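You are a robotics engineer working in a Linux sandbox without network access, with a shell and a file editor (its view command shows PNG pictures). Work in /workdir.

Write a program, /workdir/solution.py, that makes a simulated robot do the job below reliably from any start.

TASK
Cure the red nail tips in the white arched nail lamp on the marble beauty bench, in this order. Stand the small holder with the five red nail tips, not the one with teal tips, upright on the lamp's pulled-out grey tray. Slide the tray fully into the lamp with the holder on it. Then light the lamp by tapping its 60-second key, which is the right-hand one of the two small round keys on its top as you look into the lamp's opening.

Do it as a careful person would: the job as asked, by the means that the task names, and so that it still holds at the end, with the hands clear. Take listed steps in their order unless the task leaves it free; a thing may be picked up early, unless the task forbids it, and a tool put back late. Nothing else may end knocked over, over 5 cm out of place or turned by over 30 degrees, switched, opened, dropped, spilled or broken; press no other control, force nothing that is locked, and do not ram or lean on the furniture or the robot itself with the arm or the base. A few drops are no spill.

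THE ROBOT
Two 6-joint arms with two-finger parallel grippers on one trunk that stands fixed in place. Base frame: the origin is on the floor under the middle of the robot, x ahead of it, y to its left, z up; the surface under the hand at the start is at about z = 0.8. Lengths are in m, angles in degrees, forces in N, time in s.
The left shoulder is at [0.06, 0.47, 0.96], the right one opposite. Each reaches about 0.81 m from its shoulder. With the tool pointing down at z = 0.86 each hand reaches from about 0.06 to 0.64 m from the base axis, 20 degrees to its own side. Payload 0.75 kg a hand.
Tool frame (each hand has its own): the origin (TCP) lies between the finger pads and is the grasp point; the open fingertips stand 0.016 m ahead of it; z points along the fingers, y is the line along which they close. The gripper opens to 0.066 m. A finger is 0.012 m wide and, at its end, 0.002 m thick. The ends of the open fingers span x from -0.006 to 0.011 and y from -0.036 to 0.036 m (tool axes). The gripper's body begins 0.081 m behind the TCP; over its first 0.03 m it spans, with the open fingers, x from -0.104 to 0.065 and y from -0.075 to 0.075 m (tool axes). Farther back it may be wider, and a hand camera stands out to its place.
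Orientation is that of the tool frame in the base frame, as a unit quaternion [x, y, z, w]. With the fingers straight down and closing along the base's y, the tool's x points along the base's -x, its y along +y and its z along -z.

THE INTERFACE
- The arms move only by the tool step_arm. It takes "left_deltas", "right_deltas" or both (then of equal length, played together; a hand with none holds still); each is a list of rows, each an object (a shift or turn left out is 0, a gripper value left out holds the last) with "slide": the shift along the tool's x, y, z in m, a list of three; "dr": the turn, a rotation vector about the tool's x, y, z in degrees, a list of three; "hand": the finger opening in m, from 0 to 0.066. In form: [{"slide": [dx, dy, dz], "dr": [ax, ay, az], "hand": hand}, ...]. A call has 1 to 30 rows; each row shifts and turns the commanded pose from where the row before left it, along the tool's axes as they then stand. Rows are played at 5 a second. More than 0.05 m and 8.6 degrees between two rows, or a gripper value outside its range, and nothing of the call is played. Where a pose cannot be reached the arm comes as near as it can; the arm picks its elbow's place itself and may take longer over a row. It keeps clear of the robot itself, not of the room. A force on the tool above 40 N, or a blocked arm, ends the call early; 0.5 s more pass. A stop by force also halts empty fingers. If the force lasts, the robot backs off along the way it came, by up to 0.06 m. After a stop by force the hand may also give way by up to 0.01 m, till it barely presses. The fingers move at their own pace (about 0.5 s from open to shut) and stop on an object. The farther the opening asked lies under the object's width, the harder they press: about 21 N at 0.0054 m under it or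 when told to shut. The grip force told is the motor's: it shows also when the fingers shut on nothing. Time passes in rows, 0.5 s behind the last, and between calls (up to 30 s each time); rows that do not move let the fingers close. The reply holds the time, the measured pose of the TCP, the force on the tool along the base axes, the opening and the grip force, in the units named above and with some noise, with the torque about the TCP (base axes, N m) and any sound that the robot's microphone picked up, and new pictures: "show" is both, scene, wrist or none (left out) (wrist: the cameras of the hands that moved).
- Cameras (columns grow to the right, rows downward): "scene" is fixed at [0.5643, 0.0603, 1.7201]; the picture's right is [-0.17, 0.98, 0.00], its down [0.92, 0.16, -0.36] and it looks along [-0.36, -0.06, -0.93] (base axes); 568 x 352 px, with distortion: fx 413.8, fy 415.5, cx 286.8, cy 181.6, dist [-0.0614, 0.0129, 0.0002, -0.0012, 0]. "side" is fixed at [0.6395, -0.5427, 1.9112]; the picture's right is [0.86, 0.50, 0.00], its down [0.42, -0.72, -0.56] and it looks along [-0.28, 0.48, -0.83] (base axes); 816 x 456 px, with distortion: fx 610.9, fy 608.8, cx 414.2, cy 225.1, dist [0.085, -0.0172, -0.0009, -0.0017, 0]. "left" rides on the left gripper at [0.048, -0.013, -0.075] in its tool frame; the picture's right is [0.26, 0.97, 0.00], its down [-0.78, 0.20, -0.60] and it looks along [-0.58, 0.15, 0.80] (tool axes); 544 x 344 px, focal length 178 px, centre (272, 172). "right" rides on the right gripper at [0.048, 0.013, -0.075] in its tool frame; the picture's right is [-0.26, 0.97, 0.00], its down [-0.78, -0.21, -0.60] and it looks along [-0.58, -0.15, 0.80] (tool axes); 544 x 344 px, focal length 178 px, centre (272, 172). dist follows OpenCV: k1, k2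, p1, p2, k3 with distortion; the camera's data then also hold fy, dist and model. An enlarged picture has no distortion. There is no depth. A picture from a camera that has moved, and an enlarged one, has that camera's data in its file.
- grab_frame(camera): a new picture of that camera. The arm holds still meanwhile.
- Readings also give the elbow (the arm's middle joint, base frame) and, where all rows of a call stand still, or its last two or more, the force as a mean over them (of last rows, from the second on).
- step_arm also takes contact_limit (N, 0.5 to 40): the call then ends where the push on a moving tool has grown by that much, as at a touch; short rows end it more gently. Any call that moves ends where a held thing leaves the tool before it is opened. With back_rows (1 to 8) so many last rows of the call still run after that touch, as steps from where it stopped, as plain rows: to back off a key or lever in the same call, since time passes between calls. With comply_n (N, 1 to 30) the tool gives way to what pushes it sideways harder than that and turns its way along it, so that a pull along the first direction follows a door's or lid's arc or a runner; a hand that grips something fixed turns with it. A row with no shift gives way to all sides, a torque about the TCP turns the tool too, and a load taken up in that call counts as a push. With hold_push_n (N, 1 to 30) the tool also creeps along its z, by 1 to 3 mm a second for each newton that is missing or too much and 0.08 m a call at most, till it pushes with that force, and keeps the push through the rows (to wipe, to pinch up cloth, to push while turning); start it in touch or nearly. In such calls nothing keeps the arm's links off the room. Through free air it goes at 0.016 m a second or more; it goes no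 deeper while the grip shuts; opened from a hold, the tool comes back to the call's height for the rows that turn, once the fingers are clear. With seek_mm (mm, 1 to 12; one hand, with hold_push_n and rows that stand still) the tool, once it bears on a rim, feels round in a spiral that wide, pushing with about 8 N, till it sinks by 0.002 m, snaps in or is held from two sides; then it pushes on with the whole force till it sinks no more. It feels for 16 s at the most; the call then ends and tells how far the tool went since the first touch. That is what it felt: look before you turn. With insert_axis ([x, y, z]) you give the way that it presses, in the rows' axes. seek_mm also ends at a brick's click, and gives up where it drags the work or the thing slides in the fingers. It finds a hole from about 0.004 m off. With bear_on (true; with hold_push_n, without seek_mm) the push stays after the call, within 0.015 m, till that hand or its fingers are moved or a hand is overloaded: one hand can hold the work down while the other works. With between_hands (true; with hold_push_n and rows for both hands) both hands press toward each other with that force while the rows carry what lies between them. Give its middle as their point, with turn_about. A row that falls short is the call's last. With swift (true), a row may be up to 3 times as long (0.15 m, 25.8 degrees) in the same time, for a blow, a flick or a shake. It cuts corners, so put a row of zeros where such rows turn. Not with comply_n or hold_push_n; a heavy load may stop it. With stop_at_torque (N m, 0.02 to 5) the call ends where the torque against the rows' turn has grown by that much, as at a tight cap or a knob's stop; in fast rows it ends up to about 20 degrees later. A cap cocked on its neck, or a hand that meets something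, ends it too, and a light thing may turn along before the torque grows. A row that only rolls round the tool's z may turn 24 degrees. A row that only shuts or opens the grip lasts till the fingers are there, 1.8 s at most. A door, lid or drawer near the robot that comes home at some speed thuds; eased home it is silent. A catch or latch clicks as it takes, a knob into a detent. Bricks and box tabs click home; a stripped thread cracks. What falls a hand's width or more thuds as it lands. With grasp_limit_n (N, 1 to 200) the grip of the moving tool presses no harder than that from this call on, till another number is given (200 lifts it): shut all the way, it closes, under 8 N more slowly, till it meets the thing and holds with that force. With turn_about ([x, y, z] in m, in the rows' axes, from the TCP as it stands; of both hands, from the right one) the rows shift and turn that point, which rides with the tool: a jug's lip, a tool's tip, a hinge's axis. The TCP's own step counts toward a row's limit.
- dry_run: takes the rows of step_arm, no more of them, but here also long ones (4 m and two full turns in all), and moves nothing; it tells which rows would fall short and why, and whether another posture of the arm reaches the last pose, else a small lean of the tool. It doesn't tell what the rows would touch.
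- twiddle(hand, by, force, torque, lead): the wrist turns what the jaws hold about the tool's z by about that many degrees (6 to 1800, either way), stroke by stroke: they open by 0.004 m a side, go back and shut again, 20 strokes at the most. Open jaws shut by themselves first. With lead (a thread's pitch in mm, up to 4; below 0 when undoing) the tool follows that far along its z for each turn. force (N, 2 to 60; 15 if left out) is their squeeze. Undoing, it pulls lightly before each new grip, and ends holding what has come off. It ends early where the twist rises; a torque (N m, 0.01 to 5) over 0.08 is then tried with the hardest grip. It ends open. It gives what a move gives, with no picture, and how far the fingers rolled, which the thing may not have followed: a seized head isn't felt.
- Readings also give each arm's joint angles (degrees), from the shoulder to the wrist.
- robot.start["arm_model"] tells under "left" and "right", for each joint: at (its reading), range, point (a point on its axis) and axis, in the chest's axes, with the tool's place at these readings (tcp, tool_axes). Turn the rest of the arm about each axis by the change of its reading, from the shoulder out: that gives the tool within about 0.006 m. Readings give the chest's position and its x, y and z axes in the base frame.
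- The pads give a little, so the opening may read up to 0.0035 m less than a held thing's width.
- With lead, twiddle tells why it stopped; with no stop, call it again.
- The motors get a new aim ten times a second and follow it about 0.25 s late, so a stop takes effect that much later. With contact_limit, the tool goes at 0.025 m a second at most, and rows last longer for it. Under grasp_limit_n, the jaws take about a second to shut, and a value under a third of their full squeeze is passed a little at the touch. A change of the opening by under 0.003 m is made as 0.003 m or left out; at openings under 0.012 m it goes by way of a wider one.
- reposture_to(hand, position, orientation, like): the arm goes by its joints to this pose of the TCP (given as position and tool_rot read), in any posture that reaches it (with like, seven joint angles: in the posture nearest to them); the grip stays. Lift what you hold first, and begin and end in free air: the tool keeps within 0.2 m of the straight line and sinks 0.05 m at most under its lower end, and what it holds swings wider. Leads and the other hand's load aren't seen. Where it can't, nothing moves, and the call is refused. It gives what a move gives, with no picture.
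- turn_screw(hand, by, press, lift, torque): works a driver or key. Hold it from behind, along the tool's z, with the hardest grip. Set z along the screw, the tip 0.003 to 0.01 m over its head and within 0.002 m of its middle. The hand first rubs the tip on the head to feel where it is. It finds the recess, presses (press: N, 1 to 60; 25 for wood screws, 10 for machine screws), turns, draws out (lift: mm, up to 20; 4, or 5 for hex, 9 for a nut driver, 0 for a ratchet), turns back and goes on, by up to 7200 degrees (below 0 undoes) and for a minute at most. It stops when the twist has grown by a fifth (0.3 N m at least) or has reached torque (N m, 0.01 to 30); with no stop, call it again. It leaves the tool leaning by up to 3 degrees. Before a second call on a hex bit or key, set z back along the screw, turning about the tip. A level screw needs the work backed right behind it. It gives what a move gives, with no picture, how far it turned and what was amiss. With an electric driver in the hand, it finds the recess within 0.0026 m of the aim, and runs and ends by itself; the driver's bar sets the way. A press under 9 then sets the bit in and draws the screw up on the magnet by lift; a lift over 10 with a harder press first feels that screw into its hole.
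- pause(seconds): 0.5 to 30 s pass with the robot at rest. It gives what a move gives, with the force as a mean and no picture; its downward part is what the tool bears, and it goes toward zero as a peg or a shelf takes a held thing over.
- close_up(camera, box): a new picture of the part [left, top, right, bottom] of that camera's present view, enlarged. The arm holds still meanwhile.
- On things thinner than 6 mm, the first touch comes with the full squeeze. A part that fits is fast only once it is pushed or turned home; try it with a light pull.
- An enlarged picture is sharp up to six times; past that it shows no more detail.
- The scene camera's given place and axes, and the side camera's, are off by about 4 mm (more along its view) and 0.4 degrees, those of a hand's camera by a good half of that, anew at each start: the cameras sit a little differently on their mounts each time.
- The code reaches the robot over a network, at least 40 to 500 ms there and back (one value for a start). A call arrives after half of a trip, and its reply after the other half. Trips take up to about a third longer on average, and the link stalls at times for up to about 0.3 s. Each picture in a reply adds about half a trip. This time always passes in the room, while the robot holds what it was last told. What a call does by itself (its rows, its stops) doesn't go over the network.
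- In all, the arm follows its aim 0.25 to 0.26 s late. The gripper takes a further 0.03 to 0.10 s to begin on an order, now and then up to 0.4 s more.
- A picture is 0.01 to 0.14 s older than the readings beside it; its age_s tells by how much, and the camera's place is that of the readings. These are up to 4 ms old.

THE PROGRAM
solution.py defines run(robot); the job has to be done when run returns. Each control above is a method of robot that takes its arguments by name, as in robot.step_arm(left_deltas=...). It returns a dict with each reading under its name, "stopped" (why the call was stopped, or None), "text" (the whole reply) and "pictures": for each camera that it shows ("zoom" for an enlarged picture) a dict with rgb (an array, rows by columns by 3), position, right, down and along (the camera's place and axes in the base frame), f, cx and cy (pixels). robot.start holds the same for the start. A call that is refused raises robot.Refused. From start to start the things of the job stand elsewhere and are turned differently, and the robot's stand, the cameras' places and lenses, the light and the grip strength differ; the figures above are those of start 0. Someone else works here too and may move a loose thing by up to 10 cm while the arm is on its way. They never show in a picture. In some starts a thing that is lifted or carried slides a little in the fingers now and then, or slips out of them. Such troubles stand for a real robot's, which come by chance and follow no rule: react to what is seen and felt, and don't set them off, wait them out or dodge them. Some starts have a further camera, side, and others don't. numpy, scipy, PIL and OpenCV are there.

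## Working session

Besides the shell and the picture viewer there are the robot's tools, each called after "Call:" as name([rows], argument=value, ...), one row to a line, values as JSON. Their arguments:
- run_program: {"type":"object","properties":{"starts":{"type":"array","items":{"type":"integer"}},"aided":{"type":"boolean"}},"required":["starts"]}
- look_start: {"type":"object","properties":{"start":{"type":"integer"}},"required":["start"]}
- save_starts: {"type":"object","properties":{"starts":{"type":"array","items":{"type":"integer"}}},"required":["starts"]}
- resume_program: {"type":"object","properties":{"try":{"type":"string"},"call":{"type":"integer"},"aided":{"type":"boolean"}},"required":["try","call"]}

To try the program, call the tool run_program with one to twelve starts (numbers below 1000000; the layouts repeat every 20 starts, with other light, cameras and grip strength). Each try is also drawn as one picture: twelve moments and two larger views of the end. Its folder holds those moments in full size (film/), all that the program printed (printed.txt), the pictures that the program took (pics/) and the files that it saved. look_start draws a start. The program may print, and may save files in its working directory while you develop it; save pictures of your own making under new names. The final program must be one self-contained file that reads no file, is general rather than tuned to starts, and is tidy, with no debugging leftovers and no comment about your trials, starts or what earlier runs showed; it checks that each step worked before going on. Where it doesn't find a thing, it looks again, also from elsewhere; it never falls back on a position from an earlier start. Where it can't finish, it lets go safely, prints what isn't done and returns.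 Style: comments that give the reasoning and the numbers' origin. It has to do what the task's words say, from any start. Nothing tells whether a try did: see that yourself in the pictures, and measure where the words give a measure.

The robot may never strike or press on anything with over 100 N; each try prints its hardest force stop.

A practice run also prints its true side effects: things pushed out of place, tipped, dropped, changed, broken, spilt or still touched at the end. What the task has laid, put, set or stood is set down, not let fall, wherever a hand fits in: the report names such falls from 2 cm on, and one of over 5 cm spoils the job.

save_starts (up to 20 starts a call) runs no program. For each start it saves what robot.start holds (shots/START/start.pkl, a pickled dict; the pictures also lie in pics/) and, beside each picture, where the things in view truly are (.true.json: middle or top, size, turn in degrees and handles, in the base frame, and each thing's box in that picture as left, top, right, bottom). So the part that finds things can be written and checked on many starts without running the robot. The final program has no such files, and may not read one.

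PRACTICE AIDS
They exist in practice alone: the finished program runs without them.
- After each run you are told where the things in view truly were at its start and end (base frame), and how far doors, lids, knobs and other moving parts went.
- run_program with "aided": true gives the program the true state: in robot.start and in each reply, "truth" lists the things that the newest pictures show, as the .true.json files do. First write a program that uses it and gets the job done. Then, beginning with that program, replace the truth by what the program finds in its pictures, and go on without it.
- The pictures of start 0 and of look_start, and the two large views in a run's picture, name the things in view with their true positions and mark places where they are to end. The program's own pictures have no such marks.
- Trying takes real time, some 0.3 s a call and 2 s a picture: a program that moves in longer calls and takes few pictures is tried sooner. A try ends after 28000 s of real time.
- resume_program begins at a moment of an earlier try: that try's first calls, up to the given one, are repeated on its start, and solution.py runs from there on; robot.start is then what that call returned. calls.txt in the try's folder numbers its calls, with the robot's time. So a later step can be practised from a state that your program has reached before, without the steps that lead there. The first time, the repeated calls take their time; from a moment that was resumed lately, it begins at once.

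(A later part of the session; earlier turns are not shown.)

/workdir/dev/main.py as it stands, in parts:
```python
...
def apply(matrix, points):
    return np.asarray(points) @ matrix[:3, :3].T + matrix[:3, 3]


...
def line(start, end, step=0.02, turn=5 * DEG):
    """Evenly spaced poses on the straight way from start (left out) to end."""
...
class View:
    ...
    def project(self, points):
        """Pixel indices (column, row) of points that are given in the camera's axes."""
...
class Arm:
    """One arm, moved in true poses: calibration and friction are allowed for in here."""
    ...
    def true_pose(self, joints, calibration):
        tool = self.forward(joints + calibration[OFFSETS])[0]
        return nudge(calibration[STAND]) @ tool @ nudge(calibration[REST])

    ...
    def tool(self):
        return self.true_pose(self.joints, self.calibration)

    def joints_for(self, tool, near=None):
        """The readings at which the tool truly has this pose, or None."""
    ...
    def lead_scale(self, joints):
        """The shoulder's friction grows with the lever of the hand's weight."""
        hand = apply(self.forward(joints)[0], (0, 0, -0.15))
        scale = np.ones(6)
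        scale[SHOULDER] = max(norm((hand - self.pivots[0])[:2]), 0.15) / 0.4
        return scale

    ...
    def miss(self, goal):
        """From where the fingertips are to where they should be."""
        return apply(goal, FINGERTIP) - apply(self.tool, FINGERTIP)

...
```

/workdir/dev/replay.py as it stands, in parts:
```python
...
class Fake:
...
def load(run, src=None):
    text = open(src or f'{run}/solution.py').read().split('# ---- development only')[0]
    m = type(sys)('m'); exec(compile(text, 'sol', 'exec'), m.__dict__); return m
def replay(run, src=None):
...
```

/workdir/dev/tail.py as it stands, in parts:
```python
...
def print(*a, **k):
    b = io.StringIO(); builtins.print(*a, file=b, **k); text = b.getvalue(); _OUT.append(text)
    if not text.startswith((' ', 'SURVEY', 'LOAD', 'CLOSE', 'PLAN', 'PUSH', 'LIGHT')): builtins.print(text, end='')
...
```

View /workdir/dev/a.png

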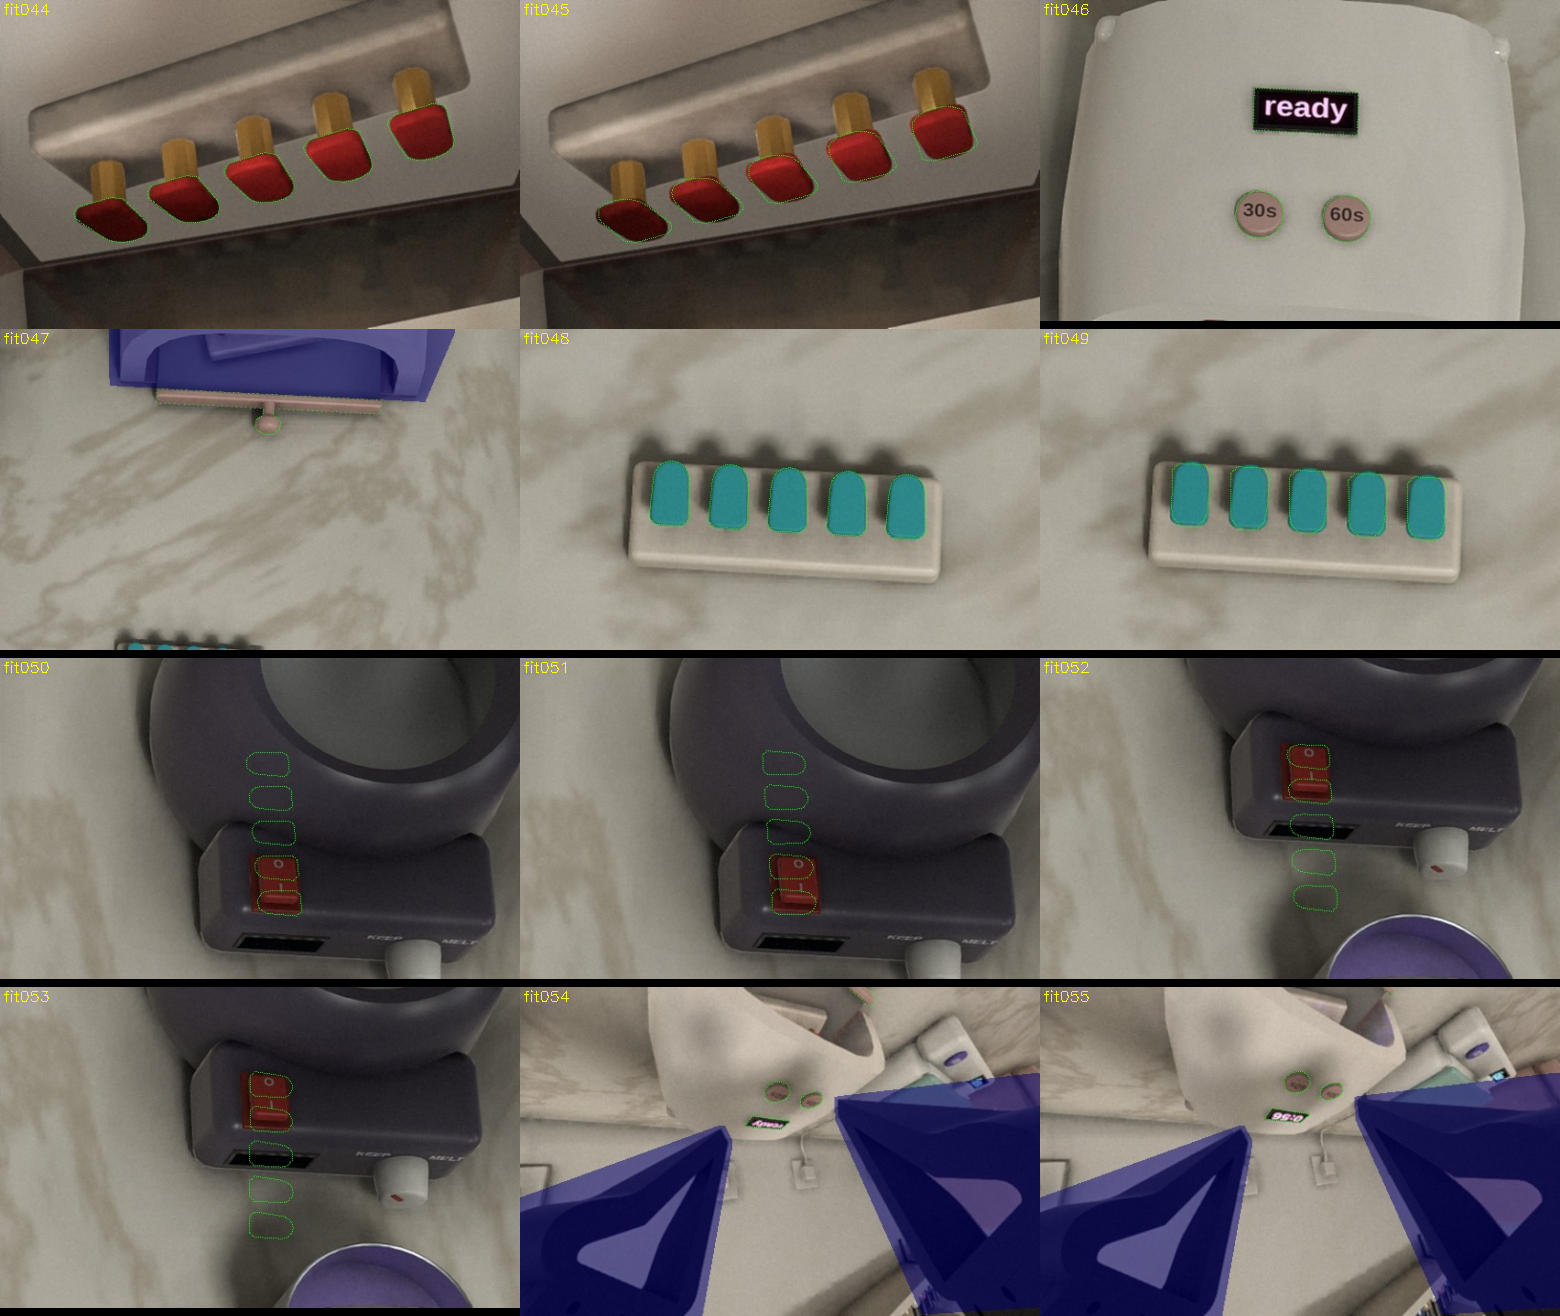

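```bash
cd /workdir && cat > dev/jl.py <<'EOF'
"""jl.py run first last: joint-level log of moves"""
import sys; sys.path.insert(0,'dev')
import numpy as np, replay, pickle, io, contextlib
np.set_printoptions(precision=2, suppress=True, linewidth=220, floatmode='fixed', sign=' ')
run, a, b = sys.argv[1], int(sys.argv[2]), int(sys.argv[3])
m = replay.load(run); log = pickle.load(open(f'{run}/log.pkl','rb')); fake = replay.Fake(log)
mv = m.Arm.move; out=[]
def g(self, *goals, **k):
    j0 = self.joints.copy(); want = self.joints_for(goals[-1], j0)
    r = mv(self, *goals, **k)
    if a <= fake.i <= b and self.order is not None:
        D = m.DEG
        out.append(f"c{fake.i} {self.name[0]} want {(want-j0)/D} got {(self.joints-j0)/D} lead {(self.order-self.joints)/D} miss {np.round(self.miss(goals[-1])*1000,1)} F {self.reply[self.name+'_ft_force']}")
    if fake.i > b: raise replay.End()
    return r
m.Arm.move = g
try:
    with contextlib.redirect_stdout(io.StringIO()): m.run(fake)
except replay.End: pass
print('\n'.join(out))
EOF
python3 dev/jl.py runs/011_start1 86 103; python3 dev/jl.py runs/011_start6 62 85; grep -n -E "^ *(9[0-9]|10[0-9]|11[0-9])" runs/011_start1/calls.txt | head -30 | cut -c1-150
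```

```text
c89 r want [  3.23   6.93   7.87 -16.08 -23.41   9.35] got [  3.06   7.00   7.60 -15.62 -22.93   8.52] lead [ 0.24 -0.18  0.25 -0.64 -0.72  0.87] miss [-0.70  1.20 -0.10] F [1.5, 2.5, 5.7]
c90 r want [ 0.17  0.86  0.78 -1.20 -1.74  1.83] got [ 0.07  0.54  1.46 -1.44 -2.29  2.32] lead [ 0.34  0.15 -0.45 -0.36 -0.11  0.27] miss [ 0.20  1.60  0.20] F [2.2, 1.7, 5.8]
c91 r want [ 0.10  2.91  0.31 -1.88 -2.58  2.26] got [ 0.24  3.32  0.46 -2.01 -2.87  2.39] lead [ 0.20 -0.34 -0.59 -0.23  0.12  0.16] miss [ 1.60 -0.10  4.40] F [-6.1, -11.7, 4.7]
c92 r want [-0.13  0.02 -0.04 -0.22 -0.18  0.31] got [-0.11  0.14 -0.14 -0.58 -0.01  0.54] lead [-0.27 -0.46 -0.48  0.14 -0.06 -0.07] miss [-0.70  0.30  0.30] F [-8.0, -10.8, 3.0]
c95 r want [-1.63  1.47 -2.68  0.97 -0.11 -2.48] got [-1.24  1.40 -4.35  2.03  0.58 -3.48] lead [-0.66 -0.39  0.12 -0.41 -0.74  0.19] miss [ 0.00 -9.30 -9.00] F [-13.0, -14.3, 4.4]
c96 r want [-1.98  1.82 -1.40 -0.33 -0.50 -1.35] got [-1.89  1.02 -0.74 -0.61 -1.31 -1.42] lead [-0.76  0.40 -0.55 -0.65  0.07  0.26] miss [ 0.70 -1.70 -5.20] F [-12.8, -9.5, 9.1]
c99 r want [-1.53  2.55 -3.80  1.06  1.10 -2.19] got [-1.35  2.25 -4.06  1.22  1.37 -2.13] lead [-0.94  0.70 -0.29 -0.30  0.34  0.20] miss [ 0.60 -2.30 -4.20] F [-14.7, -11.2, 10.2]
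c100 r want [-1.57  2.19 -3.15  0.71  0.17 -2.38] got [-1.29  1.80 -3.12  0.25  0.05 -1.68] lead [-1.23  1.08 -0.32  0.16  0.46 -0.49] miss [ 0.70 -2.80 -4.50] F [-14.0, -8.6, 13.5]
c101 r want [-0.89  1.27 -1.64  0.87  0.36 -1.75] got [-0.64  0.86 -1.68  0.46  0.18 -1.34] lead [-1.48  1.49 -0.29  0.57  0.64 -0.90] miss [ 0.20 -3.10 -5.20] F [-14.5, -6.9, 15.4]
c102 r want [-0.98  1.54 -2.06  1.03  0.58 -1.78] got [-0.99  0.99 -2.47  0.86  0.38 -1.96] lead [-1.47  2.04  0.12  0.74  0.85 -0.71] miss [-2.90 -3.30 -9.00] F [-14.6, -7.4, 18.1]
c103 r want [ 0.96 -7.32  2.29  1.95  4.91 -2.11] got [ 1.04 -7.15  1.99  2.15  5.64 -2.03] lead [ 0.03 -3.03  0.22  0.42 -0.12 -0.73] miss [ 1.20  0.60  1.10] F [14.0, 17.4, -4.0]
c62 r want [ -0.44  -1.69  22.07 -17.28 -27.46   8.38] got [ -0.41  -2.08  22.53 -17.06 -27.56   8.17] lead [-0.15  0.21 -0.51 -0.29 -0.09  0.28] miss [ 1.60  1.20 -0.80] F [0.4, 3.2, 6.0]
c63 r want [-0.03  1.39  0.04 -1.04 -1.18  1.33] got [-0.08  1.33  0.07 -0.86 -1.27  1.20] lead [-0.10  0.21 -0.54 -0.45 -0.01  0.39] miss [ 0.00 -0.10 -0.30] F [0.3, 2.4, 4.9]
c64 r want [ 0.05  2.83  0.99 -2.50 -3.10  3.21] got [-0.19  3.33  0.34 -2.32 -2.91  3.10] lead [ 0.15 -0.39  0.15 -0.55 -0.23  0.45] miss [-2.70 -0.60  1.30] F [1.7, 2.6, 5.9]
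c65 r want [ 0.25 -0.06  0.76 -0.57 -0.66  0.61] got [ 0.01 -0.01  0.95 -0.73 -0.91  0.52] lead [ 0.34 -0.43 -0.06 -0.37  0.03  0.53] miss [-1.50  1.50  1.10] F [2.2, 5.0, 5.0]
c73 r want [-1.61  1.13 -2.12  0.24 -0.13 -1.87] got [-1.00  1.24 -2.77  0.41  0.07 -1.71] lead [-0.50 -0.54 -0.34 -0.18 -0.17 -0.21] miss [ 3.20 -6.10 -2.30] F [-10.1, -14.3, 3.1]
c74 r want [-2.10  0.92 -1.06 -0.03 -0.45 -1.81] got [-2.34  0.76 -0.47  0.54 -0.70 -2.41] lead [-0.25 -0.38 -0.94 -0.75  0.07  0.39] miss [ 1.00  3.30  2.20] F [-9.7, -12.2, 4.0]
c77 r want [-1.41  1.42 -2.73 -0.30  0.01 -1.36] got [-1.26  1.41 -3.01 -0.66  0.30 -1.27] lead [-0.40 -0.38 -0.66 -0.76 -0.21  0.30] miss [-0.50 -1.20 -1.80] F [-6.5, -7.5, 4.3]
c78 r want [-1.88  1.47 -2.23  0.76 -0.44 -2.27] got [-1.96  1.31 -2.29  0.94  0.02 -2.56] lead [-0.32 -0.22 -0.60 -0.57 -0.67  0.59] miss [-0.40  1.40 -1.30] F [-12.8, -13.8, 4.2]
c81 r want [-1.60  1.72 -2.65  0.36 -0.52 -1.95] got [-1.65  1.62 -2.19  0.25 -1.25 -1.81] lead [-0.27 -0.13 -1.06 -0.46  0.06  0.45] miss [ 0.40 -0.20  0.90] F [-12.2, -14.1, 2.9]
c82 r want [-1.49  1.69 -3.25  0.72  0.78 -2.34] got [-1.26  1.83 -3.54  0.67  1.38 -1.71] lead [-0.50 -0.27 -0.77 -0.41 -0.02 -0.18] miss [ 1.20 -0.60  0.10] F [-13.4, -15.9, 2.4]
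c83 r want [-1.08  0.82 -1.40  0.45 -0.52 -1.91] got [-1.05  0.90 -1.40  0.47 -0.57 -1.82] lead [-0.53 -0.34 -0.77 -0.43 -0.48 -0.27] miss [ 0.30 -0.30  0.80] F [-13.9, -13.8, 4.1]
c84 r want [-0.83  0.87 -1.72  0.49  0.21 -1.42] got [-0.90  0.74 -1.27  0.54 -0.09 -1.81] lead [-0.47 -0.21 -1.22 -0.48  0.33  0.12] miss [ 0.80  1.20  1.10] F [-15.6, -15.6, 2.6]
c85 r want [ 1.11 -7.36  1.79  2.71  5.33 -2.90] got [ 1.01 -7.32  1.70  2.49  5.31 -2.71] lead [ 0.20 -2.75 -0.08 -0.09  0.36 -0.20] miss [-1.50  0.50 -0.50] F [10.5, 12.6, -5.5]
90:90 132.9 s step_arm
91:91 135.0 s step_arm
92:92 136.1 s step_arm
93:93 136.4 s grab_frame
94:94 137.7 s close_up
95:95 139.8 s step_arm
96:96 141.9 s step_arm
97:97 142.3 s grab_frame
98:98 143.7 s close_up
99:99 145.8 s step_arm
100:100 147.7 s step_arm
101:101 149.2 s step_arm
102:102 152.4 s step_arm
103:103 154.0 s step_arm
104:104 155.9 s step_arm
105:105 157.4 s step_arm
106:106 157.7 s grab_frame
107:107 159.1 s close_up
108:108 161.6 s step_arm
109:109 163.7 s reposture_to
110:110 164.0 s grab_frame
111:111 165.4 s close_up
112:112 166.1 s close_up
113:113 166.6 s grab_frame
114:114 168.0 s close_up
115:115 168.8 s grab_frame
116:116 170.2 s close_up
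117:117 170.9 s close_up
118:118 171.6 s grab_frame
119:119 173.0 s close_up
```

```bash
cd /workdir && cat > dev/t18.py <<'EOF'
import sys; sys.path.insert(0,'dev')
import numpy as np, replay, pickle, io, contextlib
rows=[]
for run in sys.argv[1:]:
    m = replay.load(run); log = pickle.load(open(f'{run}/log.pkl','rb')); fake = replay.Fake(log)
    mv = m.Arm.move
    def g(self, *goals, **k):
        known = self.order is not None
        j0 = self.joints.copy(); l0 = (self.order - j0) if known else None; b0 = self.backward.copy()
        r = mv(self, *goals, **k)
        if known and r:
            rows.append(dict(run=run, arm=self.name, call=fake.i, j0=j0, j1=self.joints.copy(), l0=l0, l1=self.order-self.joints, b0=b0, b1=self.backward.copy(), push=k.get('pushing',False), step=k.get('step',0.02), scale=self.lead_scale(self.joints), leads=self.leads.copy(), z=self.tool[2,3]))
        return r
    m.Arm.move = g
    try:
        with contextlib.redirect_stdout(io.StringIO()): m.run(fake)
    except replay.End: pass
pickle.dump(rows, open('dev/moves.pkl','wb')); print(len(rows))
EOF
time python3 dev/t18.py runs/010_start0 runs/011_start{1,2,4,6}
cat > dev/t19.py <<'EOF'
import pickle, numpy as np, cv2
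R = pickle.load(open('dev/moves.pkl','rb')); D=np.pi/180
im = np.full((900,1500,3),255,np.uint8)
for j in range(6):
    ox, oy = (j%3)*500, (j//3)*450
    cv2.line(im,(ox,oy+225),(ox+500,oy+225),(0,0,0)); cv2.line(im,(ox+250,oy),(ox+250,oy+450),(0,0,0))
    for t in (-2,-1,1,2): cv2.line(im,(ox,oy+225-int(t*75)),(ox+500,oy+225-int(t*75)),(220,220,220))
    cv2.putText(im,f'joint {j}',(ox+5,oy+15),0,0.5,(0,0,0))
    for r in R:
        d=(r['j1']-r['j0'])[j]/D; l=r['l1'][j]/D
        x=np.sign(d)*np.log1p(abs(d))*70
        cv2.circle(im,(int(ox+250+np.clip(x,-245,245)),int(oy+225-np.clip(l*75,-220,220))),2,(0,0,255) if r['push'] else ((200,0,0) if r['step']>0.009 else (0,160,0)),-1)
cv2.imwrite('dev/a.png',im)
for j in range(6):
    out=[]
    for lo,hi in ((0.3,1),(1,2),(2,4),(4,10),(10,99)):
        a=[];b=[]
        for r in R:
            d=(r['j1']-r['j0'])[j]/D
            if lo<abs(d)<hi and r['b0'][j]==r['b1'][j]==(d<0):
                mdl=r['leads'][r['b1'][j],j]*r['scale'][j]
                a.append((r['l0'][j]-mdl)/D); b.append((r['l1'][j]-mdl)/D)
        a,b=np.array(a),np.array(b)
        out.append(f"n{len(a)} k{(a@b)/(a@a):.2f} sd{b.std():.2f}" if len(a)>4 else '-')
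    print(j,*out,sep=' | ')
EOF
python3 dev/t19.py
```

```text
394
0 | n65 k0.64 sd0.29 | n28 k1.00 sd0.23 | n8 k0.52 sd0.21 | n9 k0.01 sd0.11 | n10 k0.15 sd0.09
1 | n54 k1.13 sd0.43 | n89 k0.70 sd0.23 | n50 k0.33 sd0.22 | n29 k-0.34 sd0.16 | -
2 | n54 k0.35 sd0.28 | n51 k0.36 sd0.30 | n32 k0.41 sd0.35 | n14 k0.22 sd0.30 | n24 k-0.36 sd0.28
3 | n75 k0.85 sd0.36 | n33 k0.10 sd0.32 | n20 k0.13 sd0.22 | n12 k-0.20 sd0.23 | n34 k-0.09 sd0.15
4 | n49 k0.66 sd0.36 | n48 k0.02 sd0.29 | n53 k-0.11 sd0.28 | n22 k0.10 sd0.28 | n26 k-0.48 sd0.28
5 | n62 k0.67 sd0.38 | n51 k0.33 sd0.34 | n30 k0.28 sd0.32 | n10 k-0.11 sd0.27 | n31 k-0.16 sd0.19
real	3m49.879s
user	3m46.050s
sys	0m1.202s
```

View /workdir/dev/a.png

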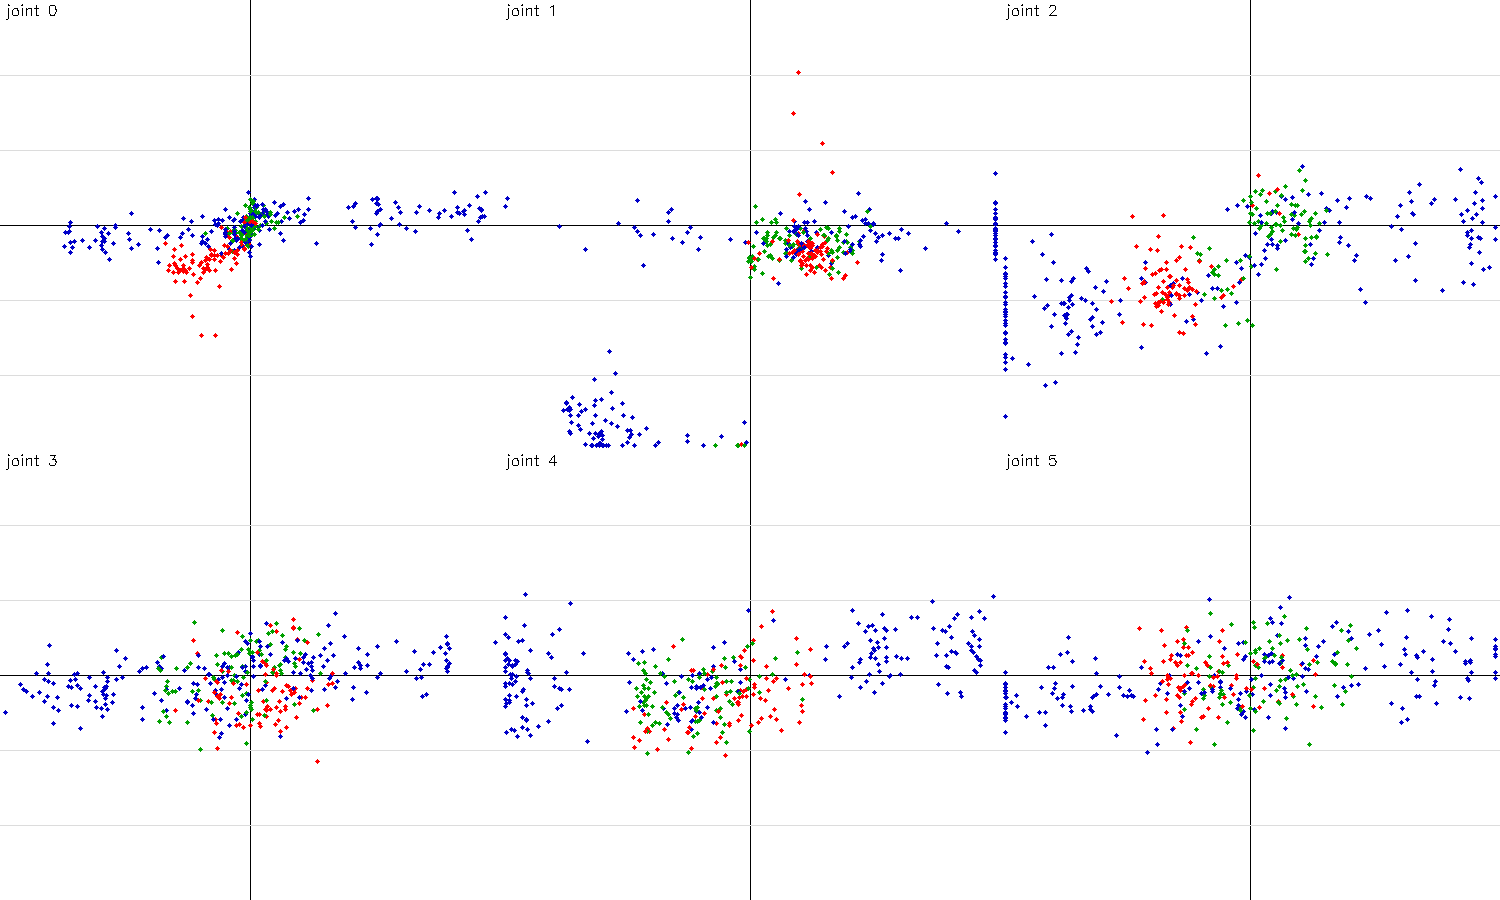

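```bash
cd /workdir && cat > dev/t20.py <<'EOF'
import sys; sys.path.insert(0,'dev')
import numpy as np, replay, pickle, cv2
from main import *
run='runs/011_start6'
m, job, looks, log = replay.replay(run)
ims=[]
for L in looks:
    if L['call'] not in (86,87,88,104,105,106) and not (L['call']>85): continue
    arm=L['arm']; cam = arm.true_pose(L['joints'], arm.calibration) @ arm.mount
    v=L['view']; im=cv2.resize(v.picture['rgb'][:,:,::-1],None,fx=3,fy=3,interpolation=cv2.INTER_CUBIC)
    for x,c in ((-0.04,(0,255,0)),(0.03,(255,0,0))):
        for y in np.arange(-0.1,0.101,0.02):
            for z in (0.06,0.07,0.08,0.09,0.1):
                u=(v.project(apply(inv(cam)@job.lamp,(x,y,z)))+0.5)*3
                if x<0 or z==0.1: cv2.circle(im,tuple(int(a) for a in u),2,c,-1)
    print(L['call']); ims.append(im[0:800,400:1250])
cv2.imwrite('dev/a.png',np.hstack(ims[:2]))
EOF
python3 dev/t20.py
```

```text
88
104
115
```

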